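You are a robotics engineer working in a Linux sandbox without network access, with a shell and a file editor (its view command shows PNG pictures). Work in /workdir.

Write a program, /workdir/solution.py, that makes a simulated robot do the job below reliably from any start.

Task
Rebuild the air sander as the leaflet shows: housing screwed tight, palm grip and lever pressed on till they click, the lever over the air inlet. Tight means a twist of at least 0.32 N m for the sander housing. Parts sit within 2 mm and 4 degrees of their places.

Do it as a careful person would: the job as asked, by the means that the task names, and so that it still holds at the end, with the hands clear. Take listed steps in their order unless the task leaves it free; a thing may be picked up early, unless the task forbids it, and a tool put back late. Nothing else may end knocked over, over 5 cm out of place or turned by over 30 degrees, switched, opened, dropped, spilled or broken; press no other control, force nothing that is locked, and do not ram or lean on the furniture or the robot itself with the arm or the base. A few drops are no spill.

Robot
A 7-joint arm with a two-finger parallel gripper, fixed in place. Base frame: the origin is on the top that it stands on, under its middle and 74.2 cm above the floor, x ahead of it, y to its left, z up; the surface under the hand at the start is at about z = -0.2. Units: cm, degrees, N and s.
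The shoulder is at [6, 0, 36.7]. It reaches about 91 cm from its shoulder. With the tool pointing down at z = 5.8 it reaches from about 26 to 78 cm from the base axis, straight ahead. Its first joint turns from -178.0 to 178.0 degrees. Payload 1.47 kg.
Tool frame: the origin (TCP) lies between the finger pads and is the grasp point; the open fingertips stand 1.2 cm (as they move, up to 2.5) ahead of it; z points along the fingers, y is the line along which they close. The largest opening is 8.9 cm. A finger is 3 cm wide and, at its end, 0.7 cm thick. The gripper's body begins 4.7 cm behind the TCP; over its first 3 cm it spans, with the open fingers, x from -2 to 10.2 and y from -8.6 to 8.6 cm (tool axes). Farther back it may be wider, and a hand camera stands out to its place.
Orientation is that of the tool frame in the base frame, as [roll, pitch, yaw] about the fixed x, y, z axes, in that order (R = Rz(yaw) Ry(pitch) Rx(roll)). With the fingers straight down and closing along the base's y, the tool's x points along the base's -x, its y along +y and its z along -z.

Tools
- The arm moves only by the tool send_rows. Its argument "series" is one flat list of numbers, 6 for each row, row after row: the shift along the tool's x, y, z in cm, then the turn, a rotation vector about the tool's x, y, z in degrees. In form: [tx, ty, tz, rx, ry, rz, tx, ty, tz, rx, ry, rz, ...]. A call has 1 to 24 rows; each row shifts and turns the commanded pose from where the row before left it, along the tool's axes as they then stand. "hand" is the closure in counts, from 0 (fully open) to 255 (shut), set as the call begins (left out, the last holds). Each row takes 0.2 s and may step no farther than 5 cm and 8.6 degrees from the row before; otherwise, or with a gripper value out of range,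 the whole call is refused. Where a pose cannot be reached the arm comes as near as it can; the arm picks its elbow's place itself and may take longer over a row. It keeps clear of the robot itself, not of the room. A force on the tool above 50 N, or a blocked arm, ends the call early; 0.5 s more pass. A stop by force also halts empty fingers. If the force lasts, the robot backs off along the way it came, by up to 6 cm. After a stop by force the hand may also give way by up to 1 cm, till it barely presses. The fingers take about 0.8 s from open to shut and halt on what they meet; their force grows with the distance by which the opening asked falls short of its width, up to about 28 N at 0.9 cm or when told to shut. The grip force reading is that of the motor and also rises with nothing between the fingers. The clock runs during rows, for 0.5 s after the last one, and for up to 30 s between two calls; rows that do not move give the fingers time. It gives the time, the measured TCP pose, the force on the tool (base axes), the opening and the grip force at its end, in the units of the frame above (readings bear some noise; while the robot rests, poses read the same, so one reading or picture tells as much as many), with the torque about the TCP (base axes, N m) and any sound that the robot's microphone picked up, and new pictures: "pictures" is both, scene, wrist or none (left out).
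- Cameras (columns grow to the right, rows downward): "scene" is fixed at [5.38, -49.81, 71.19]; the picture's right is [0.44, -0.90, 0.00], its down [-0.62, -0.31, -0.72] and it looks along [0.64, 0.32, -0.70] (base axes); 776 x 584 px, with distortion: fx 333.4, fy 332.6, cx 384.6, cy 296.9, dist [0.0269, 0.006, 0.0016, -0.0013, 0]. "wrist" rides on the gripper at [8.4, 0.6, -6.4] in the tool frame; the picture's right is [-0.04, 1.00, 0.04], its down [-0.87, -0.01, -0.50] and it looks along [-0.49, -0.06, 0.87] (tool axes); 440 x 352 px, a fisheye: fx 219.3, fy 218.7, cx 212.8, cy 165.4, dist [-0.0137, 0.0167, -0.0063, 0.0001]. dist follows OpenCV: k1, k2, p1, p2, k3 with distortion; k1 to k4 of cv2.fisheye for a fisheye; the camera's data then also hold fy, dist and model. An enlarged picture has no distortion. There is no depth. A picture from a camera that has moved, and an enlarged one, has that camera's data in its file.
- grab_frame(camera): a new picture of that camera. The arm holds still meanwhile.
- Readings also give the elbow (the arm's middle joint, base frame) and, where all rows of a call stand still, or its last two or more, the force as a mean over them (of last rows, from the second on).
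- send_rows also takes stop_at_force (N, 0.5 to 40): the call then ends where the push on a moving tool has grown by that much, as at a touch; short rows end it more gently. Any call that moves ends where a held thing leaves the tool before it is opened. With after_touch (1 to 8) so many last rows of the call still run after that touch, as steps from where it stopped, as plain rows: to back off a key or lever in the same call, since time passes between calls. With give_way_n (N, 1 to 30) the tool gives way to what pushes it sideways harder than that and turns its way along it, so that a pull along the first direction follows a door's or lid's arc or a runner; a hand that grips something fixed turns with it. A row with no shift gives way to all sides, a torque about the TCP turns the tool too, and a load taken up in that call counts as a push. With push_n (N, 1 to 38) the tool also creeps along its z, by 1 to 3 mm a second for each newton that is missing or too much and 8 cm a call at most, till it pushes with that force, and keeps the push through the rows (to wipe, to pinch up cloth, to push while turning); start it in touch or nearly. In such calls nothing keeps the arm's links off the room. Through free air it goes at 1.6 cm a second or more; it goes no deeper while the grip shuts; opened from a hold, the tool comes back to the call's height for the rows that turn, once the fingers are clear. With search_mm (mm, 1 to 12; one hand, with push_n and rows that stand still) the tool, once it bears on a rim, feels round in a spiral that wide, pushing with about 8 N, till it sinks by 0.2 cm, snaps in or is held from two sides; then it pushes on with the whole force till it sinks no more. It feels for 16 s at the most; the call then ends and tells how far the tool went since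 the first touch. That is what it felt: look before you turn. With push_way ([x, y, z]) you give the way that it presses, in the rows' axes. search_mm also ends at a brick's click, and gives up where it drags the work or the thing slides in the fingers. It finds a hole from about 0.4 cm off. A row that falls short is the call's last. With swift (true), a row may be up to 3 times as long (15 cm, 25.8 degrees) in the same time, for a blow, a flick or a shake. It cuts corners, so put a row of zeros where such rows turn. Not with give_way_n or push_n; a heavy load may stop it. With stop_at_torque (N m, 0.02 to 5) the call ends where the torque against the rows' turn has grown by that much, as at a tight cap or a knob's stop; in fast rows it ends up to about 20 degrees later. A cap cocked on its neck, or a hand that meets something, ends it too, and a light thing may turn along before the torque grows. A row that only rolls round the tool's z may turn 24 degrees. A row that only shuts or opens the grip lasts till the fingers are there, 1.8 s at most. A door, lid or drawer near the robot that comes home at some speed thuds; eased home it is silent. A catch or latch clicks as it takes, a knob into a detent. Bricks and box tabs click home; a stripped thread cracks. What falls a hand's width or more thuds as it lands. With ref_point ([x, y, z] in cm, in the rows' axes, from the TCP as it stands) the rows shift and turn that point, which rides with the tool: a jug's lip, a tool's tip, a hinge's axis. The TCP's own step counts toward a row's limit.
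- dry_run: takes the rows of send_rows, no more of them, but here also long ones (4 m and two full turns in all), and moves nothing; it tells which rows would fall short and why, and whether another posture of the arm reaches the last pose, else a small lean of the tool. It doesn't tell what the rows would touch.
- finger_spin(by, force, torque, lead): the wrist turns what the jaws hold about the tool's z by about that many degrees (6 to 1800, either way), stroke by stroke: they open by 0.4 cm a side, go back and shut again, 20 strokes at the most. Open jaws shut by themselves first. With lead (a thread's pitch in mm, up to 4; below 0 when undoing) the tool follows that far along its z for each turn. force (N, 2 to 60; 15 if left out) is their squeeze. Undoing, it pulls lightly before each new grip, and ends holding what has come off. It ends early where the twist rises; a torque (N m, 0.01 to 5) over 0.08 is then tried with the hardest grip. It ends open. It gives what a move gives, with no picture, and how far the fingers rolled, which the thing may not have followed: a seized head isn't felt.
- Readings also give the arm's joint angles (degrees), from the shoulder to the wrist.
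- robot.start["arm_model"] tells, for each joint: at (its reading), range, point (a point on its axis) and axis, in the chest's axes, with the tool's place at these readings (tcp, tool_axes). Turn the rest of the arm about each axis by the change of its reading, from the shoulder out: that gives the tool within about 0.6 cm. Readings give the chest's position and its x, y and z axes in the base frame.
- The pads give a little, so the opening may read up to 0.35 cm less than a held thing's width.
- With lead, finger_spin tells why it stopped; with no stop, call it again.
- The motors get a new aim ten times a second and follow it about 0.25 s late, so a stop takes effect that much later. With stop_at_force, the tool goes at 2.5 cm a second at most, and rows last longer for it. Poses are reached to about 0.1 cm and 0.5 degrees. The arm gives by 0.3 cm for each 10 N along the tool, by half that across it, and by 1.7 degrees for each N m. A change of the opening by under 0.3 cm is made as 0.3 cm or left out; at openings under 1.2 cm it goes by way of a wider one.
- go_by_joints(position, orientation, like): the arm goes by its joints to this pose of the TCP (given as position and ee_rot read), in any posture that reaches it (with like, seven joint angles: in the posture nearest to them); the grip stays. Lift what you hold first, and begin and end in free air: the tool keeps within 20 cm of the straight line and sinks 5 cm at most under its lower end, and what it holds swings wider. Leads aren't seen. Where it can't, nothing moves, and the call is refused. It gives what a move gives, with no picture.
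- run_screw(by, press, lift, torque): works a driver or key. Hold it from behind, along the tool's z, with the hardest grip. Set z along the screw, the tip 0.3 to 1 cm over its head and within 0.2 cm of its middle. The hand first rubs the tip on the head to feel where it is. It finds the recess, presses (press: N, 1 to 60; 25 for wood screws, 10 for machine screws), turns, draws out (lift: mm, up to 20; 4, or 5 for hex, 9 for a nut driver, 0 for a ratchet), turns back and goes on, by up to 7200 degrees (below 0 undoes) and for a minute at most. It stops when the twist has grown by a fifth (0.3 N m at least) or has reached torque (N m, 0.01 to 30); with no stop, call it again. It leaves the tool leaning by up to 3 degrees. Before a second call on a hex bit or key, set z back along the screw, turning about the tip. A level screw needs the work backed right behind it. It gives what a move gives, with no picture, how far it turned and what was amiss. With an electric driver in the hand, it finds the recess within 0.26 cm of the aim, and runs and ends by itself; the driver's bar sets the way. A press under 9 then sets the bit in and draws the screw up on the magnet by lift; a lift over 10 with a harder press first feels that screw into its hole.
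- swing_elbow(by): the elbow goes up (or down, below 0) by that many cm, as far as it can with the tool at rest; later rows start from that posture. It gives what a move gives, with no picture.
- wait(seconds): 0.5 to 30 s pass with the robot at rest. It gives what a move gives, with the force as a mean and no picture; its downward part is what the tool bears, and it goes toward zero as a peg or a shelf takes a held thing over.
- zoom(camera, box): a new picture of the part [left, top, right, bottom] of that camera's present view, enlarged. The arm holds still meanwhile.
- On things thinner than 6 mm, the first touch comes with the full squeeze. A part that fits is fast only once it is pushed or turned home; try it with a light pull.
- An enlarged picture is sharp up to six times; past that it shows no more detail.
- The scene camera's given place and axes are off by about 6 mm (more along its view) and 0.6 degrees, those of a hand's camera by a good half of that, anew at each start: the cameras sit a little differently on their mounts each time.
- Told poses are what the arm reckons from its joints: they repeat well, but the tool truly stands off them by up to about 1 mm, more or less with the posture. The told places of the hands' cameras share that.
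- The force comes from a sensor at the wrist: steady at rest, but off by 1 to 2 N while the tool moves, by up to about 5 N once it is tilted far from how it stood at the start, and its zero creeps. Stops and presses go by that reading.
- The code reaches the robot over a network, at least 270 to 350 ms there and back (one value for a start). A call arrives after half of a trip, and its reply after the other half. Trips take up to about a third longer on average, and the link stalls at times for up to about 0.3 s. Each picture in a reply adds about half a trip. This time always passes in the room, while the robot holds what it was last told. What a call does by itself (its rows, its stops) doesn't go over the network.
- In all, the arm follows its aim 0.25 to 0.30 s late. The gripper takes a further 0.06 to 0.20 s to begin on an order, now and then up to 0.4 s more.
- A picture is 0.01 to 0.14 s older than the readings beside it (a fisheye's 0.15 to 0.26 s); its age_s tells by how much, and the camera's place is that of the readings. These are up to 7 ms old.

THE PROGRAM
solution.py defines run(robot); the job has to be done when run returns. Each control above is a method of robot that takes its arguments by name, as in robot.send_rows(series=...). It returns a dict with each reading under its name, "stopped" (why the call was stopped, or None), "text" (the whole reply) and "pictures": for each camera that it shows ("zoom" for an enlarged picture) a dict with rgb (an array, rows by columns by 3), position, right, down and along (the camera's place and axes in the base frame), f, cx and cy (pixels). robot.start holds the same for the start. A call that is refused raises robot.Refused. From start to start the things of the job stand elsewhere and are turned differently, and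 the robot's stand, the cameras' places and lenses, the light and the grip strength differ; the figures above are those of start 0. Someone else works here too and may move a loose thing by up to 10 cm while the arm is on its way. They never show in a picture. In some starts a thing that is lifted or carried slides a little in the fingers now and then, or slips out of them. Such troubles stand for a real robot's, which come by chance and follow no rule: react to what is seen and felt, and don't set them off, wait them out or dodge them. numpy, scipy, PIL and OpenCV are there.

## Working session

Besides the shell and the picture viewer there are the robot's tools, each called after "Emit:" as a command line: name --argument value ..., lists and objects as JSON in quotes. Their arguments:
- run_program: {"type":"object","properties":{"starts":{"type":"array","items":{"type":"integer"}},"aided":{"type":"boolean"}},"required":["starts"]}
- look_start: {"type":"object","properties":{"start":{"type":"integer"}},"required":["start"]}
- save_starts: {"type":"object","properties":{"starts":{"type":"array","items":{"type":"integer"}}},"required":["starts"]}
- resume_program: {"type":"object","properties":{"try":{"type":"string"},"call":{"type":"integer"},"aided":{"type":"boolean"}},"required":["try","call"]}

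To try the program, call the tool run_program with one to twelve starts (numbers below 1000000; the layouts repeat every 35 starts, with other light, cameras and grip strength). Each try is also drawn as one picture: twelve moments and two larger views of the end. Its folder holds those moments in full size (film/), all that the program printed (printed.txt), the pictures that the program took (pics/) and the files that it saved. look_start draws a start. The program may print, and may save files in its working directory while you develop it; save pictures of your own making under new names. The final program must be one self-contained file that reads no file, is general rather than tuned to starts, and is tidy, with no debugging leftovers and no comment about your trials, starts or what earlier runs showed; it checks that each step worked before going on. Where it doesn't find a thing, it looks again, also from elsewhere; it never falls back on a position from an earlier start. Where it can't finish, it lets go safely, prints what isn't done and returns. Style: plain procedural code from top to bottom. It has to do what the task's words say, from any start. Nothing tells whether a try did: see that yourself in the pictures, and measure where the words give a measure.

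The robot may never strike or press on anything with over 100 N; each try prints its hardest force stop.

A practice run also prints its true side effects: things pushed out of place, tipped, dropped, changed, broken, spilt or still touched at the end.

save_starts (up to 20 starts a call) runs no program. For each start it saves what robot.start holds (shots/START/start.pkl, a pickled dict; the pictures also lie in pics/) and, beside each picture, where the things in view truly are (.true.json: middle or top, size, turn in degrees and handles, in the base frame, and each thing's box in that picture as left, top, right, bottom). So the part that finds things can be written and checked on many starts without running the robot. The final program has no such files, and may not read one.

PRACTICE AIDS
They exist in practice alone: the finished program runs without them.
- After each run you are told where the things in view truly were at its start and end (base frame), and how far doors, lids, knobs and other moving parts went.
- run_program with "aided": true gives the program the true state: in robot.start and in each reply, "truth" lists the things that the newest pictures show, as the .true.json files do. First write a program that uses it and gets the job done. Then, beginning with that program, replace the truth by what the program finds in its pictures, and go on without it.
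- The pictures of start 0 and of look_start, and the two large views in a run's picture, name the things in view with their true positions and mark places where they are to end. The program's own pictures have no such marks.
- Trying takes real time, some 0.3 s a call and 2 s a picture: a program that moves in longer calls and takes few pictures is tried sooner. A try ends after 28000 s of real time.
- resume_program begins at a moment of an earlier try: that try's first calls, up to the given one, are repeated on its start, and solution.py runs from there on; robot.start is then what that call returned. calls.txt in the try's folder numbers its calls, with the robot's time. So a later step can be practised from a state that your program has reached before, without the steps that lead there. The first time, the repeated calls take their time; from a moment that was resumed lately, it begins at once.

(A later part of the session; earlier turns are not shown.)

Emit:
run_program --starts '[140,144,150,152,154,157,159,161,166,167,170,171]' --aided true

```text
start 140: the program ran to its end; ended at 202 s after 139 calls; force stops 0; side effects: none; picture: runs/024_start140/film.png
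truly, at the start (base frame, cm): large bearing middle [41.4, -14.1, 0.2], turned 55.0 degrees; lower end plate middle [57.4, -1.3, 0.5], turned 33.0 degrees; slotted rotor middle [58.3, -21.7, 0.7], turned -159.0 degrees; motor cylinder middle [23.9, 4.6, 0.7], turned 123.0 degrees; upper end plate middle [50.8, -3.8, 0.4], turned 165.0 degrees; small bearing middle [55.0, -26.3, 0.2], turned 3.0 degrees; sander housing middle [78.3, 1.1, 1.8], turned -5.0 degrees; palm grip middle [43.9, -37.5, 0.4], turned -58.0 degrees; throttle lever middle [69.5, -21.7, 0.3], turned 37.0 degrees; vane holder middle [32.6, -8.3, 0.3], turned -4.0 degrees
truly, at the end (base frame, cm): large bearing middle [41.4, -14.1, 0.2], turned 55.0 degrees; lower end plate middle [57.4, -1.3, 0.5], turned 33.0 degrees; slotted rotor middle [58.3, -21.7, 0.7], turned -159.0 degrees; motor cylinder middle [23.9, 4.6, 0.7], turned 123.0 degrees; rotor vane middle [26.9, -7.9, 1.1], turned 93.0 degrees; rotor vane middle [29.7, -8.1, 1.1], turned -94.0 degrees; rotor vane middle [32.6, -8.3, 1.1], turned -94.0 degrees; rotor vane middle [35.4, -8.5, 1.1], turned 86.0 degrees; rotor vane middle [38.2, -8.7, 1.1], turned -94.0 degrees; upper end plate middle [50.8, -3.8, 0.4], turned 165.0 degrees; small bearing middle [55.0, -26.3, 0.2], turned 3.0 degrees; sander housing middle [78.3, 1.1, 1.8], turned -5.0 degrees; palm grip middle [43.9, -37.5, 0.4], turned -58.0 degrees; throttle lever middle [69.5, -21.7, 0.3], turned 37.0 degrees; vane holder middle [32.6, -8.3, 0.3], turned -4.0 degrees

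start 144: the program ran to its end; ended at 185 s after 133 calls; force stops 0; side effects: none; picture: runs/024_start144/film.png
truly, at the start (base frame, cm): large bearing middle [65.3, 52.7, 0.3], turned 65.0 degrees; lower end plate middle [23.4, 30.8, 0.6], turned -16.0 degrees; slotted rotor middle [43.4, 40.7, 0.8], turned -148.0 degrees; motor cylinder middle [48.1, 46.7, 0.8], turned -12.0 degrees; rotor vane middle [24.0, 15.4, 1.2], turned -34.0 degrees; rotor vane middle [25.5, 18.0, 1.2], turned 150.0 degrees; rotor vane middle [26.9, 20.5, 1.2], turned -32.0 degrees; rotor vane middle [28.4, 23.1, 1.2], turned 154.0 degrees; rotor vane middle [29.9, 25.6, 1.2], turned 157.0 degrees; upper end plate middle [36.4, 30.9, 0.5], turned -38.0 degrees; small bearing middle [53.9, 25.3, 0.3], turned 72.0 degrees; sander housing middle [76.6, 44.9, 2.0], turned -141.0 degrees; palm grip middle [44.0, 20.7, 0.5], turned 175.0 degrees; throttle lever middle [62.7, 39.0, 0.4], turned 49.0 degrees; vane holder middle [26.9, 20.5, 0.4], turned 60.0 degrees
truly, at the end (base frame, cm): large bearing middle [65.3, 52.7, 0.3], turned 65.0 degrees; lower end plate middle [23.4, 30.8, 0.6], turned -16.0 degrees; slotted rotor middle [43.4, 40.7, 0.8], turned -148.0 degrees; motor cylinder middle [48.1, 46.7, 0.8], turned -12.0 degrees; rotor vane middle [24.0, 15.4, 1.2], turned -34.0 degrees; rotor vane middle [25.5, 18.0, 1.2], turned 150.0 degrees; rotor vane middle [26.9, 20.5, 1.2], turned -32.0 degrees; rotor vane middle [28.4, 23.1, 1.2], turned 154.0 degrees; rotor vane middle [29.9, 25.6, 1.2], turned 157.0 degrees; upper end plate middle [36.4, 30.9, 0.5], turned -38.0 degrees; small bearing middle [53.9, 25.3, 0.3], turned 72.0 degrees; sander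 housing middle [76.6, 44.9, 2.0], turned -141.0 degrees; palm grip middle [44.0, 20.7, 0.5], turned 175.0 degrees; throttle lever middle [69.0, 34.9, 0.4], turned 42.0 degrees; vane holder middle [26.9, 20.5, 0.4], turned 60.0 degrees; leaflet middle [17.5, 54.8, 12.3], turned 50.0 degrees

start 150: the program ran to its end; ended at 83 s after 60 calls; force stops 0; side effects: none; picture: runs/024_start150/film.png
truly, at the start (base frame, cm): large bearing middle [39.2, 57.3, 0.3], turned -28.0 degrees; lower end plate middle [44.6, 69.2, 0.6], turned -168.0 degrees; slotted rotor middle [26.5, 18.5, 0.8], turned 126.0 degrees; motor cylinder middle [66.4, 54.9, 0.8], turned -154.0 degrees; rotor vane middle [18.1, 33.7, 1.2], turned -32.0 degrees; rotor vane middle [19.7, 36.2, 1.2], turned 147.0 degrees; rotor vane middle [21.4, 38.8, 1.2], turned -32.0 degrees; rotor vane middle [23.0, 41.4, 1.2], turned -32.0 degrees; rotor vane middle [24.7, 44.0, 1.2], turned 146.0 degrees; upper end plate middle [49.7, 36.7, 0.5], turned -83.0 degrees; small bearing middle [22.8, 24.3, 0.3], turned 150.0 degrees; sander housing middle [68.4, 37.4, 2.1], turned -70.0 degrees; palm grip middle [48.5, 50.9, 0.5], turned -174.0 degrees; throttle lever middle [47.7, 57.7, 0.4], turned 14.0 degrees; vane holder middle [21.4, 38.8, 0.4], turned 58.0 degrees
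truly, at the end (base frame, cm): large bearing middle [39.2, 57.3, 0.3], turned -28.0 degrees; lower end plate middle [44.6, 69.2, 0.6], turned -168.0 degrees; slotted rotor middle [26.5, 18.5, 0.8], turned 126.0 degrees; motor cylinder middle [66.4, 54.9, 0.8], turned -154.0 degrees; rotor vane middle [18.1, 33.7, 1.2], turned -32.0 degrees; rotor vane middle [19.7, 36.2, 1.2], turned 147.0 degrees; rotor vane middle [21.4, 38.8, 1.2], turned -32.0 degrees; rotor vane middle [23.0, 41.4, 1.2], turned -32.0 degrees; rotor vane middle [24.7, 44.0, 1.2], turned 146.0 degrees; upper end plate middle [49.7, 36.7, 0.5], turned -83.0 degrees; small bearing middle [22.8, 24.3, 0.3], turned 150.0 degrees; sander housing middle [68.4, 37.4, 2.1], turned -70.0 degrees; palm grip middle [48.5, 50.9, 0.5], turned -174.0 degrees; throttle lever middle [47.7, 57.7, 0.4], turned 14.0 degrees; vane holder middle [21.4, 38.8, 0.4], turned 58.0 degrees; leaflet middle [15.4, 54.9, 13.1], turned 49.0 degrees

start 152: the program ran to its end; ended at 177 s after 127 calls; force stops 0; side effects: none; picture: runs/024_start152/film.png
truly, at the start (base frame, cm): large bearing middle [55.5, 48.0, -0.5], turned -79.0 degrees; lower end plate middle [53.8, 20.4, -0.2], turned -96.0 degrees; slotted rotor middle [25.4, 3.7, 0.0], turned -127.0 degrees; motor cylinder middle [43.7, 41.3, 0.0], turned 119.0 degrees; rotor vane middle [20.9, 13.1, 0.4], turned -19.0 degrees; rotor vane middle [21.5, 15.9, 0.4], turned 168.0 degrees; rotor vane middle [22.1, 18.8, 0.4], turned 171.0 degrees; rotor vane middle [22.8, 21.6, 0.4], turned 161.0 degrees; rotor vane middle [23.4, 24.4, 0.4], turned 171.0 degrees; upper end plate middle [58.6, 30.7, -0.3], turned -67.0 degrees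; small bearing middle [48.8, 45.0, -0.5], turned 108.0 degrees; sander housing middle [47.8, 11.6, 1.2], turned -80.0 degrees; palm grip middle [79.7, 30.8, -0.3], turned -155.0 degrees; throttle lever middle [65.3, 42.3, -0.4], turned 29.0 degrees; vane holder middle [22.1, 18.8, -0.4], turned 78.0 degrees
truly, at the end (base frame, cm): large bearing middle [55.5, 48.0, -0.5], turned -79.0 degrees; lower end plate middle [53.8, 20.4, -0.2], turned -96.0 degrees; slotted rotor middle [25.4, 3.7, 0.0], turned -127.0 degrees; motor cylinder middle [43.7, 41.3, 0.0], turned 119.0 degrees; rotor vane middle [20.9, 13.1, 0.4], turned -19.0 degrees; rotor vane middle [21.5, 15.9, 0.4], turned 168.0 degrees; rotor vane middle [22.1, 18.8, 0.4], turned 171.0 degrees; rotor vane middle [22.8, 21.6, 0.4], turned 161.0 degrees; rotor vane middle [23.4, 24.4, 0.4], turned 171.0 degrees; upper end plate middle [58.6, 30.7, -0.3], turned -67.0 degrees; small bearing middle [48.8, 45.0, -0.5], turned 108.0 degrees; sander housing middle [47.8, 11.6, 1.2], turned -80.0 degrees; palm grip middle [79.7, 30.8, -0.3], turned -155.0 degrees; throttle lever middle [65.3, 42.3, -0.4], turned 29.0 degrees; vane holder middle [22.1, 18.8, -0.4], turned 78.0 degrees; leaflet middle [25.3, 47.0, 11.5], turned 42.0 degrees

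start 154: the program ran to its end; ended at 178 s after 128 calls; force stops 0; side effects: none; picture: runs/024_start154/film.png
truly, at the start (base frame, cm): large bearing middle [52.1, 46.9, 0.2], turned 91.0 degrees; lower end plate middle [13.2, 42.5, 0.6], turned -179.0 degrees; slotted rotor middle [28.2, 56.9, 0.7], turned -141.0 degrees; motor cylinder middle [44.7, 54.6, 0.7], turned -79.0 degrees; rotor vane middle [13.9, 23.0, 1.1], turned -23.0 degrees; rotor vane middle [15.0, 25.5, 1.1], turned -23.0 degrees; rotor vane middle [16.1, 28.1, 1.1], turned -25.0 degrees; rotor vane middle [17.2, 30.7, 1.1], turned -30.0 degrees; rotor vane middle [18.3, 33.3, 1.1], turned 161.0 degrees; upper end plate middle [52.1, 67.6, 0.4], turned -164.0 degrees; small bearing middle [25.6, 15.8, 0.2], turned -45.0 degrees; sander housing middle [41.2, 23.9, 1.8], turned -142.0 degrees; palm grip middle [20.1, 11.1, 0.4], turned 56.0 degrees; throttle lever middle [50.0, 38.5, 0.3], turned 107.0 degrees; vane holder middle [16.1, 28.1, 0.3], turned 67.0 degrees; leaflet middle [9.0, 67.9, 13.7], turned 47.0 degrees
truly, at the end (base frame, cm): large bearing middle [52.1, 46.9, 0.2], turned 91.0 degrees; lower end plate middle [13.2, 42.5, 0.6], turned -179.0 degrees; slotted rotor middle [28.2, 56.9, 0.7], turned -141.0 degrees; motor cylinder middle [44.7, 54.6, 0.7], turned -79.0 degrees; rotor vane middle [13.9, 23.0, 1.1], turned -23.0 degrees; rotor vane middle [15.0, 25.5, 1.1], turned -23.0 degrees; rotor vane middle [16.1, 28.1, 1.1], turned -25.0 degrees; rotor vane middle [17.2, 30.7, 1.1], turned -30.0 degrees; rotor vane middle [18.3, 33.3, 1.1], turned 161.0 degrees; upper end plate middle [52.1, 67.6, 0.4], turned -164.0 degrees; small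 bearing middle [25.6, 15.8, 0.2], turned -45.0 degrees; sander housing middle [41.2, 23.9, 1.8], turned -142.0 degrees; palm grip middle [20.1, 11.1, 0.4], turned 56.0 degrees; throttle lever middle [50.0, 38.5, 0.3], turned 107.0 degrees; vane holder middle [16.1, 28.1, 0.3], turned 67.0 degrees

start 157: the program ran to its end; ended at 193 s after 134 calls; force stops 0; side effects: none; picture: runs/024_start157/film.png
truly, at the start (base frame, cm): large bearing middle [34.0, 21.0, 0.4], turned 173.0 degrees; lower end plate middle [58.1, 52.4, 0.7], turned 49.0 degrees; slotted rotor middle [36.6, 44.1, 0.9], turned 150.0 degrees; motor cylinder middle [39.0, 24.2, 0.9], turned -96.0 degrees; rotor vane middle [67.0, 46.1, 1.2], turned 151.0 degrees; rotor vane middle [65.6, 43.6, 1.2], turned -24.0 degrees; rotor vane middle [64.3, 41.1, 1.2], turned 151.0 degrees; upper end plate middle [55.1, 21.2, 0.5], turned 163.0 degrees; small bearing middle [52.0, 39.8, 0.4], turned 44.0 degrees; sander housing middle [20.3, 11.0, 2.0], turned -127.0 degrees; palm grip middle [42.6, 49.8, 0.5], turned -146.0 degrees; throttle lever middle [50.2, 8.8, 0.4], turned -86.0 degrees
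truly, at the end (base frame, cm): large bearing middle [34.0, 21.0, 0.4], turned 173.0 degrees; lower end plate middle [58.1, 52.4, 0.7], turned 49.0 degrees; slotted rotor middle [36.6, 44.1, 0.9], turned 150.0 degrees; motor cylinder middle [39.0, 24.2, 0.9], turned -96.0 degrees; rotor vane middle [67.0, 46.1, 1.2], turned 151.0 degrees; rotor vane middle [65.6, 43.6, 1.2], turned -24.0 degrees; rotor vane middle [64.3, 41.1, 1.2], turned 151.0 degrees; rotor vane middle [62.9, 38.6, 1.2], turned 152.0 degrees; rotor vane middle [61.5, 36.1, 1.2], turned 151.0 degrees; upper end plate middle [55.1, 21.2, 0.5], turned 163.0 degrees; small bearing middle [52.0, 39.8, 0.4], turned 44.0 degrees; sander housing middle [20.3, 11.0, 2.0], turned -127.0 degrees; palm grip middle [42.6, 49.8, 0.5], turned -146.0 degrees; throttle lever middle [50.2, 8.8, 0.4], turned -86.0 degrees; vane holder middle [64.3, 41.1, 0.4], turned -119.0 degrees; leaflet middle [66.5, 5.6, 13.1], turned -126.0 degrees

start 159: the program ran to its end; ended at 168 s after 123 calls; force stops 0; side effects: none; picture: runs/024_start159/film.png
truly, at the start (base frame, cm): large bearing middle [56.4, 28.5, 0.1], turned -16.0 degrees; lower end plate middle [51.1, 21.1, 0.5], turned 84.0 degrees; slotted rotor middle [16.3, 29.8, 0.6], turned -62.0 degrees; motor cylinder middle [33.7, 33.2, 0.7], turned -93.0 degrees; rotor vane middle [21.3, 11.0, 1.0], turned -78.0 degrees; upper end plate middle [24.2, 22.8, 0.3], turned 134.0 degrees; small bearing middle [27.5, 38.8, 0.1], turned 86.0 degrees; sander housing middle [51.8, 45.1, 1.9], turned 63.0 degrees; palm grip middle [72.6, 45.7, 0.3], turned -57.0 degrees; throttle lever middle [61.9, 49.6, 0.2], turned 37.0 degrees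; leaflet middle [19.3, 56.8, 12.5], turned 32.0 degrees; vane holder middle [27.2, 12.2, 0.2], turned 12.0 degrees
truly, at the end (base frame, cm): large bearing middle [56.4, 28.5, 0.1], turned -16.0 degrees; lower end plate middle [51.1, 21.1, 0.5], turned 84.0 degrees; slotted rotor middle [16.3, 29.8, 0.6], turned -62.0 degrees; motor cylinder middle [33.7, 33.2, 0.7], turned -93.0 degrees; rotor vane middle [21.3, 11.0, 1.0], turned -78.0 degrees; rotor vane middle [24.2, 11.6, 1.0], turned -78.0 degrees; rotor vane middle [27.2, 12.2, 1.0], turned -78.0 degrees; rotor vane middle [30.1, 12.8, 1.0], turned 98.0 degrees; rotor vane middle [33.1, 13.4, 1.0], turned -78.0 degrees; upper end plate middle [24.2, 22.8, 0.3], turned 134.0 degrees; small bearing middle [27.5, 38.8, 0.1], turned 86.0 degrees; sander housing middle [51.8, 45.1, 1.9], turned 63.0 degrees; palm grip middle [72.6, 45.7, 0.3], turned -57.0 degrees; throttle lever middle [61.9, 49.6, 0.2], turned 37.0 degrees; vane holder middle [27.2, 12.2, 0.2], turned 12.0 degrees

start 161: the program crashed; ended at 31 s after 20 calls; force stops 0; side effects: none; picture: runs/024_start161/film.png
truly, at the start (base frame, cm): large bearing middle [46.9, 48.2, 0.1], turned -6.0 degrees; lower end plate middle [25.9, 26.8, 0.5], turned 9.0 degrees; slotted rotor middle [67.8, 44.1, 0.7], turned 27.0 degrees; motor cylinder middle [58.3, 41.1, 0.7], turned -129.0 degrees; upper end plate middle [43.1, 2.0, 0.3], turned 13.0 degrees; small bearing middle [34.0, 31.3, 0.1], turned -61.0 degrees; sander housing middle [59.3, 9.2, 1.9], turned -72.0 degrees; palm grip middle [34.8, 10.7, 0.3], turned 152.0 degrees; throttle lever middle [23.0, 8.6, 0.2], turned -135.0 degrees
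truly, at the end (base frame, cm): large bearing middle [46.9, 48.2, 0.1], turned -6.0 degrees; lower end plate middle [25.9, 26.8, 0.5], turned 9.0 degrees; slotted rotor middle [67.8, 44.1, 0.7], turned 27.0 degrees; motor cylinder middle [58.3, 41.1, 0.7], turned -129.0 degrees; rotor vane middle [70.3, 34.8, 1.1], turned -3.0 degrees; upper end plate middle [43.1, 2.0, 0.3], turned 13.0 degrees; small bearing middle [34.0, 31.3, 0.1], turned -61.0 degrees; sander housing middle [59.3, 9.2, 1.9], turned -72.0 degrees; palm grip middle [34.8, 10.7, 0.3], turned 152.0 degrees; throttle lever middle [23.0, 8.6, 0.2], turned -135.0 degrees; leaflet middle [69.9, -8.6, 12.8], turned -136.0 degrees
Traceback (most recent call last):
  File "solution.py", line 653, in run
    try: _run(_Spy(robot))
         ~~~~^^^^^^^^^^^^^
  File "solution.py", line 606, in run
    wide,close=survey(guess)
               ~~~~~~^^^^^^^
  File "solution.py", line 486, in survey
    ring = carried(shift(*middle) @ spin("z", bearing(middle) - 30), circle(29, 0, count=6)[:, :3])
                   ~~~~~^^^^^^^^^
TypeError: <run_path>.shift() argument after * must be an iterable, not NoneType

start 166: the program ran to its end; ended at 215 s after 139 calls; force stops 0; side effects: none; picture: runs/024_start166/film.png
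truly, at the start (base frame, cm): large bearing middle [60.4, -16.2, -0.2], turned -129.0 degrees; lower end plate middle [63.2, -4.2, 0.1], turned -157.0 degrees; slotted rotor middle [70.5, -26.2, 0.3], turned -18.0 degrees; motor cylinder middle [48.0, 3.3, 0.3], turned 8.0 degrees; rotor vane middle [67.5, -11.7, 0.7], turned -83.0 degrees; upper end plate middle [55.1, -22.9, 0.0], turned 132.0 degrees; small bearing middle [36.1, -3.6, -0.2], turned 144.0 degrees; sander housing middle [20.7, 1.4, 1.5], turned -56.0 degrees; palm grip middle [66.3, 20.8, 0.0], turned 85.0 degrees; throttle lever middle [30.6, -16.1, -0.1], turned 172.0 degrees
truly, at the end (base frame, cm): large bearing middle [60.4, -16.2, -0.2], turned -129.0 degrees; lower end plate middle [63.2, -4.2, 0.1], turned -157.0 degrees; slotted rotor middle [70.5, -26.2, 0.3], turned -18.0 degrees; motor cylinder middle [48.0, 3.3, 0.3], turned 8.0 degrees; rotor vane middle [76.2, -11.6, 0.7], turned -85.0 degrees; rotor vane middle [73.3, -11.7, 0.7], turned -96.0 degrees; rotor vane middle [70.4, -11.7, 0.7], turned 87.0 degrees; rotor vane middle [67.5, -11.7, 0.7], turned -83.0 degrees; rotor vane middle [64.6, -11.7, 0.7], turned 90.0 degrees; upper end plate middle [55.1, -22.9, 0.0], turned 132.0 degrees; small bearing middle [36.1, -3.6, -0.2], turned 144.0 degrees; sander housing middle [20.7, 1.4, 1.5], turned -56.0 degrees; palm grip middle [68.5, 13.9, 0.0], turned 85.0 degrees; throttle lever middle [30.6, -16.1, -0.1], turned 172.0 degrees; vane holder middle [70.4, -11.7, -0.1], turned -180.0 degrees; leaflet middle [42.7, -41.8, 11.9], turned -172.0 degrees

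start 167: the program ran to its end; ended at 187 s after 138 calls; force stops 0; side effects: none; picture: runs/024_start167/film.png
truly, at the start (base frame, cm): large bearing middle [26.4, 43.6, 0.2], turned 45.0 degrees; lower end plate middle [47.3, 20.6, 0.5], turned -90.0 degrees; slotted rotor middle [24.5, 19.4, 0.7], turned -168.0 degrees; motor cylinder middle [18.4, 44.5, 0.7], turned -68.0 degrees; rotor vane middle [44.3, 56.0, 1.1], turned 159.0 degrees; rotor vane middle [43.4, 53.3, 1.1], turned 163.0 degrees; rotor vane middle [42.6, 50.5, 1.1], turned -18.0 degrees; rotor vane middle [41.7, 47.8, 1.1], turned 163.0 degrees; upper end plate middle [37.5, 7.6, 0.4], turned 32.0 degrees; small bearing middle [34.0, 43.2, 0.2], turned -54.0 degrees; sander housing middle [39.5, 34.8, 1.9], turned -177.0 degrees; palm grip middle [49.1, 48.5, 0.4], turned 13.0 degrees; throttle lever middle [21.5, 8.6, 0.3], turned -101.0 degrees; leaflet middle [67.5, 26.0, 13.2], turned -95.0 degrees
truly, at the end (base frame, cm): large bearing middle [26.4, 43.6, 0.2], turned 45.0 degrees; lower end plate middle [47.3, 20.6, 0.5], turned -90.0 degrees; slotted rotor middle [24.5, 19.4, 0.7], turned -168.0 degrees; motor cylinder middle [18.4, 44.5, 0.7], turned -68.0 degrees; rotor vane middle [44.3, 56.0, 1.1], turned 159.0 degrees; rotor vane middle [43.4, 53.3, 1.1], turned 163.0 degrees; rotor vane middle [42.6, 50.5, 1.1], turned -18.0 degrees; rotor vane middle [41.7, 47.8, 1.1], turned 163.0 degrees; rotor vane middle [40.9, 45.1, 1.1], turned 163.0 degrees; upper end plate middle [37.5, 7.6, 0.4], turned 32.0 degrees; small bearing middle [34.0, 43.2, 0.2], turned -54.0 degrees; sander housing middle [39.5, 34.8, 1.9], turned -177.0 degrees;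 palm grip middle [49.1, 48.5, 0.4], turned 13.0 degrees; vane holder middle [42.6, 50.5, 0.3], turned -107.0 degrees; leaflet middle [67.5, 26.0, 13.2], turned -95.0 degrees

start 170: the program ran to its end; ended at 211 s after 143 calls; force stops 0; side effects: none; picture: runs/024_start170/film.png
truly, at the start (base frame, cm): large bearing middle [24.0, -25.9, 0.4], turned 2.0 degrees; lower end plate middle [29.2, -65.7, 0.7], turned 72.0 degrees; slotted rotor middle [18.6, -45.5, 0.9], turned -71.0 degrees; motor cylinder middle [31.5, -17.3, 0.9], turned 43.0 degrees; rotor vane middle [50.6, -54.6, 1.2], turned 73.0 degrees; upper end plate middle [56.9, -35.0, 0.6], turned -115.0 degrees; small bearing middle [12.9, -43.9, 0.4], turned 26.0 degrees; sander housing middle [1.4, -34.3, 2.0], turned 152.0 degrees; palm grip middle [47.1, -28.4, 0.6], turned 162.0 degrees; throttle lever middle [-7.1, -28.9, 0.5], turned 152.0 degrees; leaflet middle [5.0, -70.1, 13.2], turned 146.0 degrees
truly, at the end (base frame, cm): large bearing middle [24.0, -25.9, 0.4], turned 2.0 degrees; lower end plate middle [29.2, -65.7, 0.7], turned 72.0 degrees; slotted rotor middle [18.6, -45.5, 0.9], turned -71.0 degrees; motor cylinder middle [31.5, -17.3, 0.9], turned 43.0 degrees; rotor vane middle [50.6, -54.6, 1.2], turned 73.0 degrees; rotor vane middle [47.9, -53.8, 1.2], turned -107.0 degrees; rotor vane middle [45.2, -53.0, 1.2], turned 73.0 degrees; rotor vane middle [42.5, -52.2, 1.2], turned -109.0 degrees; rotor vane middle [39.8, -51.4, 1.2], turned -101.0 degrees; upper end plate middle [56.9, -35.0, 0.6], turned -115.0 degrees; small bearing middle [12.9, -43.9, 0.4], turned 26.0 degrees; sander housing middle [1.4, -34.3, 2.0], turned 152.0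 degrees; palm grip middle [47.1, -28.4, 0.6], turned 162.0 degrees; throttle lever middle [-7.1, -28.9, 0.5], turned 152.0 degrees; vane holder middle [45.2, -53.0, 0.5], turned 163.0 degrees; leaflet middle [5.0, -70.1, 13.2], turned 146.0 degrees

start 171: the program ran to its end; ended at 210 s after 138 calls; force stops 0; side effects: none; picture: runs/024_start171/film.png
truly, at the start (base frame, cm): large bearing middle [43.2, -18.1, 0.1], turned 3.0 degrees; lower end plate middle [66.7, 35.3, 0.5], turned -88.0 degrees; slotted rotor middle [28.8, 13.5, 0.6], turned -142.0 degrees; motor cylinder middle [65.3, -1.3, 0.7], turned 31.0 degrees; upper end plate middle [45.4, 6.8, 0.3], turned 47.0 degrees; small bearing middle [87.1, 7.3, 0.1], turned 114.0 degrees; sander housing middle [21.2, 3.9, 1.8], turned 179.0 degrees; palm grip middle [54.9, 28.5, 0.3], turned -153.0 degrees; throttle lever middle [51.7, -6.3, 0.2], turned -109.0 degrees; leaflet middle [75.3, -15.0, 12.0], turned -153.0 degrees; supply box middle [53.2, -48.4, 3.1], turned -144.0 degrees
truly, at the end (base frame, cm): large bearing middle [43.2, -18.1, 0.1], turned 3.0 degrees; lower end plate middle [66.7, 35.3, 0.5], turned -88.0 degrees; slotted rotor middle [28.8, 13.5, 0.6], turned -142.0 degrees; motor cylinder middle [65.3, -1.3, 0.7], turned 31.0 degrees; rotor vane middle [81.1, 17.5, 1.0], turned -74.0 degrees; rotor vane middle [78.4, 16.3, 1.0], turned 113.0 degrees; rotor vane middle [75.9, 15.2, 1.0], turned 112.0 degrees; rotor vane middle [73.3, 14.1, 1.0], turned -64.0 degrees; rotor vane middle [70.7, 13.0, 1.0], turned -65.0 degrees; upper end plate middle [45.4, 6.8, 0.3], turned 47.0 degrees; small bearing middle [87.1, 7.3, 0.1], turned 114.0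 degrees; sander housing middle [21.2, 3.9, 1.8], turned 179.0 degrees; palm grip middle [54.9, 28.5, 0.3], turned -153.0 degrees; throttle lever middle [51.7, -6.3, 0.2], turned -109.0 degrees; vane holder middle [75.9, 15.2, 0.2], turned -157.0 degrees; leaflet middle [75.3, -15.0, 12.0], turned -153.0 degrees
```

```bash
cd /workdir; for d in runs/024_*; do echo $d; grep -h 'fixture\|^fine\|^touch\|NO LOOK\|REFUSED\|Error\|stopped in' $d/log.txt | grep -v TOUCH | cut -c1-170; done
```

```text
runs/024_start140
fixture [ 55.171 -14.375   0.7  ] 0.614
#20 REFUSED go_by_joints {'position': [25.707686093840536, -12.558826943489983, 37.09998337024049], 'orientation': [180.0, -18.0, 73.71444627927552], 'like': [-48.3329628
fine [  0.4    -0.395  -0.144  -0.025  -0.023  55.823 -13.636  -0.499   1.016] 0.729
touch 0.355 [-0.1 -0.3  0.3]
runs/024_start144
fixture [46.663 31.366  0.7  ] 0.403
fine [ 0.302  0.011 -0.031 -0.148 -0.061 47.745 32.463 -0.07   1.053] 0.697
touch -0.093 [-0.2 -0.1  0.1]
runs/024_start150
fixture [37.609 40.25   0.7  ] 0.473
fine [ 0.448 -0.459  0.327 -0.123  0.12  38.842 42.787 -0.579  1.091] 0.513
runs/024_start152
fixture [46.21  26.726  0.7  ] 0.702
fine [ 0.319 -0.057  0.003 -0.034  0.123 45.877 27.398 -1.491  1.033] 0.708
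touch 0.601 [0.7 0.  0.1]
runs/024_start154
fixture [33.038 42.829  0.7  ] 0.732
fine [ 0.324 -0.171  0.366 -0.113  0.192 33.267 43.512  0.113  1.004] 0.675
touch -0.276 [-0.5  0.2  0.4]
runs/024_start157
fixture [48.871 30.885  0.7  ] 0.844
fine [-0.219 -0.044  0.133  0.084 -0.182 48.825 30.434 -0.367  1.023] 0.678
touch 0.313 [0.1 0.  0.3]
runs/024_start159
fixture [44.237 31.612  0.7  ] 0.612
fine [-0.396 -0.14  -0.411  0.262  0.03  43.875 30.942 -0.331  1.079] 0.708
touch 0.058 [-0.1 -0.3 -0.2]
runs/024_start161
fixture [47.39 21.85  0.7 ] 0.177
fixture [47.43 21.81  0.7 ] 0.159
fixture [45.868 19.898  0.7  ] 0.191
fixture [47.43 21.81  0.7 ] 0.161
fixture [45.884 18.883  0.7  ] 0.197
TypeError: <run_path>.shift() argument after * must be an iterable, not NoneType
runs/024_start166
fixture [50.397 -9.734  0.7  ] 0.360
#20 REFUSED go_by_joints {'position': [27.309253505179363, -7.047364401736139, 35.94745986315361], 'orientation': [-177.4546513192017, -8.439760907457226, 58.950751523630
#26 REFUSED go_by_joints {'position': [27.28038663678292, -25.552700184970533, 36.79361142689136], 'orientation': [180.0, -18.0, -51.40128064571618], 'like': [-49.9080050
fine [  0.238  -0.117   0.01    0.153  -0.103  50.115 -10.278  -1.024   1.039] 0.702
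touch 0.426 [ 0.5 -0.4  0.3]
runs/024_start167
fixture [29.776 29.857  0.7  ] 0.741
fine [-0.012  0.273 -0.123 -0.471  0.096 28.991 29.589 -0.774  1.022] 0.720
touch 0.635 [-0.2 -0.1  0.5]
runs/024_start170
fixture [ 23.54  -38.294   0.7  ] 0.747
#14 REFUSED go_by_joints {'position': [34.31861083331511, -12.16032420358247, 37.188428571319086], 'orientation': [180.0, -18.0, -23.101788157799746], 'like': [-23.257232
#19 REFUSED go_by_joints {'position': [16.98506644474681, -21.332819925145948, 37.31953881080477], 'orientation': [179.81238831300465, -15.062276739253013, 23.79429613217
#24 REFUSED go_by_joints {'position': [16.807778295979794, -16.814480986580882, 36.28370657247958], 'orientation': [177.23700950167816, -8.203707348167612, -137.926417944
#25 REFUSED go_by_joints {'position': [17.071125388574842, -16.50260334333066, 36.573839699717176], 'orientation': [173.16227269380707, 0.3385302693637518, -121.429679235
#26 REFUSED go_by_joints {'position': [14.866146067589515, -22.16131801378031, 37.31147566538261], 'orientation': [-179.79402960311157, -15.159064859397185, -154.60228184
#27 REFUSED go_by_joints {'position': [16.59206361059475, -16.7058480650253, 39.6484360209172], 'orientation': [177.29029795362018, -8.250682863779412, -138.6379650914287
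#28 REFUSED go_by_joints {'position': [16.613097073214306, -16.47242669034196, 39.8915146543066], 'orientation': [173.09924423636153, -0.2894058718992159, -123.2217948233
#29 REFUSED go_by_joints {'position': [14.840930201711501, -21.74463737793651, 42.260779937311334], 'orientation': [-179.94517377496717, -14.631079333630744, -154.1834300
fine [ -0.399   0.103  -0.207   0.095   0.14   23.069 -37.898   0.567   1.008] 0.654
touch -0.559 [0.  0.1 0.5]
runs/024_start171
fixture [55.748 12.76   0.7  ] 0.503
fine [ 0.118 -0.062  0.222 -0.469  0.026 55.735 12.666 -0.26   1.011] 0.640
touch -0.006 [0.1 0.4 0.3]
```

```bash
cd /workdir && ls && ls src dev && wc -l src/* && cat src/p0_head.py src/p1_arm.py
```

```text
build.py
dev
last.sh
pics
runs
sheet.py
shots
solution.py
src
start0
v
dev:
base0.py
cal11.npy
cal46.npy
layouts.py
off.py
scales.npy
t1.py
t10.py
t11.py
t2.py
t3.py
t4.py
t5.py
t6.py
t7.py
t8.py
t9.py
vis0.py
x_common.py

src:
dev.py
p0_head.py
p1_arm.py
p2_cam.py
p3_room.py
x_collect.py
   35 src/dev.py
   23 src/p0_head.py
  239 src/p1_arm.py
  194 src/p2_cam.py
  137 src/p3_room.py
   28 src/x_collect.py
  656 total
"""Rebuilds the air sander on its fixture.

Lengths are in cm and angles in degrees. A pose is a 4 x 4 matrix in the base
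frame. A part's own frame has its origin in the middle of its underside, with z
up. Part sizes are nominal; their common scale is measured on the fixture.
"""
import cv2
import numpy as np
from numpy.linalg import inv, norm
from scipy import ndimage
from scipy.optimize import least_squares
from scipy.spatial.transform import Rotation

SHAFT_TOP = 8.69
WIDEST = 8.88
SURVEY_DISTANCE = 46
ROOM_HEIGHT = 30  # nothing on the table is taken to be taller
ROOM_CELL = 1.0

arm = {}    # the robot, its last readings and the commanded pose
world = {}  # everything that has been measured


# ---------------------------------------------------------------- geometry

def shift(x, y, z):
    pose = np.eye(4)
    pose[:3, 3] = x, y, z
    return pose


def spin(axes, degrees):
    pose = np.eye(4)
    pose[:3, :3] = Rotation.from_euler(axes, degrees, degrees=True).as_matrix()
    return pose


def moved(x):
    """The pose for three shifts and a rotation vector."""
    pose = shift(*x[:3])
    pose[:3, :3] = Rotation.from_rotvec(x[3:6], degrees=True).as_matrix()
    return pose


def above(pose, height):
    return shift(0, 0, height) @ pose


def carried(pose, points):
    return np.asarray(points) @ pose[:3, :3].T + pose[:3, 3]


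def wrap(degrees, period=360):
    return (degrees + period / 2) % period - period / 2


def direction(vector):
    return np.degrees(np.arctan2(vector[..., 1], vector[..., 0]))


def bearing(point):
    """The direction in which a point lies from the arm's first joint."""
    return direction(point - arm["shoulder"])


def reach(point):
    return norm((point - arm["shoulder"])[..., :2], axis=-1)


def lean(pose):
    return np.degrees(np.arccos(np.clip(pose[2, 2], -1, 1)))


def pointing_down(heading, tilt=0):
    """Fingers down with the camera's side toward heading; a tilt swings the fingertips that way."""
    return spin("z", heading) @ spin("x", 180) @ spin("y", tilt)


# ---------------------------------------------------------------- the arm's shape and reach

def fingertip(opening):
    """How far the fingertips stand ahead of the TCP."""
    return np.sqrt(5.5 ** 2 - (opening / 2 - 0.9) ** 2) - 3


def forward(joints):
    """Tool poses, joint axes and points on those axes, for rows of joint angles."""
    model = arm["model"]
    pose = np.tile(shift(*arm["chest"]), (len(joints), 1, 1))
    axes, points = [], []
    for axis, point, angles in zip(model["axis"], model["point"], (joints - model["at"]).T):
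        axes.append(pose[:, :3, :3] @ axis)
        points.append(pose[:, :3, :3] @ point + pose[:, :3, 3])
        turn = Rotation.from_rotvec(np.outer(angles, axis) / norm(axis), degrees=True).as_matrix()
        pose[:, :3, :3] = pose[:, :3, :3] @ turn
        pose[:, :3, 3] = points[-1] - pose[:, :3, :3] @ point
    tool = shift(*model["tcp"])
    tool[:3, :3] = np.transpose(model["tool_axes"])
    return pose @ tool, np.stack(axes, 1), np.stack(points, 1)


def postures(poses, like=None):
    """Joint angles for tool poses, NaN where out of reach. The elbow stays up, or as in like."""
    poses = np.array(poses)
    low, high = np.transpose(arm["model"]["range"]) + [[3], [-3]]
    low[1], low[3], high[3] = -65, 48, 174
    joints = np.tile([0., 20, 0, 115, 0, 40, 0] if like is None else like, (len(poses), 1))
    if like is None:
        joints[:, 0] = bearing(poses[:, :3, 3] - 25 * poses[:, :3, 2])
        joints[:, 6] = wrap(joints[:, 0] - direction(poses[:, :3, 1]) - 90)
    for _ in range(30):
        now, axes, points = forward(joints)
        turn = Rotation.from_matrix(poses[:, :3, :3] @ now[:, :3, :3].swapaxes(1, 2))
        error = np.c_[(poses - now)[:, :3, 3] / 30, turn.as_rotvec()]
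        rates = np.dstack([np.cross(axes, now[:, None, :3, 3] - points) / 30, axes])
        rates[:, 2] = 0
        pull = np.linalg.solve(rates.swapaxes(1, 2) @ rates + 1e-3 * np.eye(6), error[..., None])
        step = np.degrees(rates @ pull)[..., 0]
        joints += step / np.maximum(1, abs(step).max(1, keepdims=True) / 20)
        joints[:, :6] = np.clip(joints, low, high)[:, :6]
    joints[:, 6] = wrap(joints[:, 6])
    joints[(norm(error, axis=1) > 2e-3) | (abs(joints[:, 6]) > high[6])] = np.nan
    return joints


def hand_balls(opening):
    """Balls (x, y, z, radius) in the tool frame that cover the hand."""
    tip, half = fingertip(opening), opening / 2
    x, y, z = arm["camera"][:3, 3]
    balls = [(0, 0, -10, 4.3), (0, 0, -14.5, 4.8), (0, 0, -19, 5.2), (0, 0, -24, 6),
             (-3.8, 0, -9.3, 2.5), (-3.8, 0, -11.5, 2.5), (5, 0, -10, 3)]
    for side in (-1, 1):
        balls += [(along, side * (half + 0.35), tip - back, 0.35)
                  for along in (-1.15, 0, 1.15) for back in (0.35, 1.6, 3.2)]
        balls += [(0, side * (half + out), tip - back, size)
                  for out, back, size in ((0.8, 1.8, 0.8), (1.3, 3.8, 1.4), (2.0, 6.0, 1.9))]
        balls += [(0, side * (half + 2.4), -6, 2.4), (0, side * 1.8, -7, 2.6),
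                  (x, y + side, z - 0.7, 2.7)]
    return np.array(balls)


def clearance(joints, opening, skip=(), load=()):
    """For rows of joint angles, the least gap between the arm with its load and anything else."""
    gap = np.full(len(joints), -99.0)
    valid = ~np.isnan(joints[:, 0])
    if not valid.any():
        return gap
    poses, _, points = forward(joints[valid])
    balls = np.vstack([hand_balls(opening), *load])
    forearm = np.stack([points[:, 5] + share * (points[:, 3] - points[:, 5])
                        for share in (0, 0.25, 0.5)], 1)
    at = np.hstack([balls[:, :3] @ poses[:, :3, :3].swapaxes(1, 2) + poses[:, None, :3, 3], forearm])
    size = np.r_[balls[:, 3], 6, 6.5, 6.5]
    free = (distance_to_things(at, skip) - size).min(1)
    floor = (at[..., 2] - size).min(1) - world["table"]
    gap[valid] = np.where(floor < 0, floor - 5, free)
    return gap


def distance_to_things(at, skip=()):
    """From points to the robot's stand and column, the bulky things, the fixture and the parts."""
    stand = norm(np.maximum(abs(at - [0, 4, 0]) - [14.3, 17.3, 10], 0), axis=-1)
    posts = [(*arm["shoulder"][:2], 6.5, 43)]
    posts += [post for name, group in world["posts"].items() if name not in skip for post in group]
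    x, y, size, top = np.transpose(posts)
    beside = np.hypot(at[..., :1] - x, at[..., 1:2] - y) - size
    small = np.hypot(np.maximum(beside, 0), np.maximum(at[..., 2:] - top, 0)).min(-1)
    if "room" in world:
        cells = np.moveaxis((at - world["room corner"]) / ROOM_CELL, -1, 0)
        bulky = ndimage.map_coordinates(world["room"], cells, order=1, mode="nearest")
    else:
        bulky = at[..., 2] - ROOM_HEIGHT
    return np.minimum(np.minimum(stand, small), bulky)


# ---------------------------------------------------------------- moving

def note(reply):
    """Keeps the readings of a reply."""
    arm["pose"] = shift(*reply["position"]) @ spin("xyz", reply["ee_rot"])
    arm["joints"] = np.array(reply["joint angles"], float)
    arm["width"] = reply["width"]
    arm["force"] = np.array(reply["ft_force"], float)
    arm["twist"] = reply["torque"][2]
    arm["steady"] = False
    if "heard" in reply["text"]:
        arm["heard"] += reply["text"].split("heard", 1)[1]
    if "the measured one" in reply["text"] or "out of reach" in reply["text"]:
        arm["aim"] = arm["pose"]
    return reply


def send(rows, **options):
    return note(arm["robot"].send_rows(series=np.ravel(rows).astype(float).tolist(), **options))


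def slide(goal, step=2.0, **options):
    """Goes straight to the position of a pose, without turning. False if something stopped it."""
    start = arm["aim"]
    way = goal[:3, 3] - start[:3, 3]
    count = int(np.clip(np.ceil(norm(way) / step), 1, 24))
    arm["aim"] = shift(*way) @ start
    reply = send([np.r_[way @ start[:3, :3] / count, 0, 0, 0]] * count, **options)
    if reply["stopped"] and arm["aim"] is not arm["pose"]:
        share = (arm["pose"] - start)[:3, 3] @ way / max(way @ way, 1e-6)
        arm["aim"] = shift(*(np.clip(share, 0, 1) * way)) @ start
    return not reply["stopped"]


def set_opening(opening):
    send(np.zeros((2, 6)), hand=int(np.clip(round(255 * (1 - opening / WIDEST)), 0, 255)))


def swing(goal, joints):
    """One move by the joints. True if the arm arrived."""
    angles = Rotation.from_matrix(goal[:3, :3]).as_euler("xyz", degrees=True)
    try:
        reply = arm["robot"].go_by_joints(position=goal[:3, 3].tolist(), orientation=angles.tolist(),
                                          like=joints.tolist())
    except arm["robot"].Refused:
        return False
    arm["aim"] = goal
    return not note(reply)["stopped"]


def drawn_back(pose, height):
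    """A pose raised to at least that height and drawn toward the middle of the arm's range."""
    place = pose[:3, 3]
    rise = max(0, world["table"] + height - place[2])
    outward = np.clip(np.clip(reach(place), 32, 62) - reach(place), -0.6 * rise, 0.6 * rise)
    return shift(*carried(spin("z", bearing(place)), [outward, 0, rise])) @ pose


def travel(goal, skip=()):
    """Goes through free air to a pose, by the lowest way that is clear. True if it arrived."""
    start, last = arm["joints"], postures([goal])[0]
    ends = clearance(np.array([start, last]), arm["width"], skip, arm["load"])
    wanted = min(2.0, ends.min() - 0.2)
    routes = []
    for height in (0, 9, 14, 19, 26, 36, 48, 56):
        out, back = drawn_back(arm["pose"], height), drawn_back(goal, height)
        stops = np.array([start, postures([out], start)[0], postures([back])[0], last])
        stops = stops[~np.isnan(stops[:, 0]) | [False, False, False, True]]
        path = np.vstack([np.linspace(a, b, 30) for a, b in zip(stops, stops[1:])])
        sink = min(arm["pose"][2, 3], goal[2, 3]) - forward(np.nan_to_num(path))[0][:, 2, 3].min()
        gap = clearance(path, arm["width"], skip, arm["load"]).min()
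        routes.append((min(gap, wanted) - 0.01 * (sink > 1), -height, stops))
        if routes[-1][0] >= wanted:
            break
    gap, _, stops = max(routes, key=lambda route: route[:2])
    log("travel", goal[:3, 3], "ends", ends, "gap", gap, "via", -_)  #D
    if gap < min(0, ends[0] - 0.3):
        return False
    for a, b in zip(stops, stops[1:]):
        pieces = int(np.ceil((abs(b - a) / [40, 50, 40, 70, 60, 60, 400]).max()))
        for joints in np.linspace(a, b, pieces + 1)[1:]:
            if min(abs(joints - arm["joints"]).max(), abs(joints - last).max()) > 1:
                if not swing(forward(joints[None])[0][0], joints):
                    return False
    return swing(goal, last)
```

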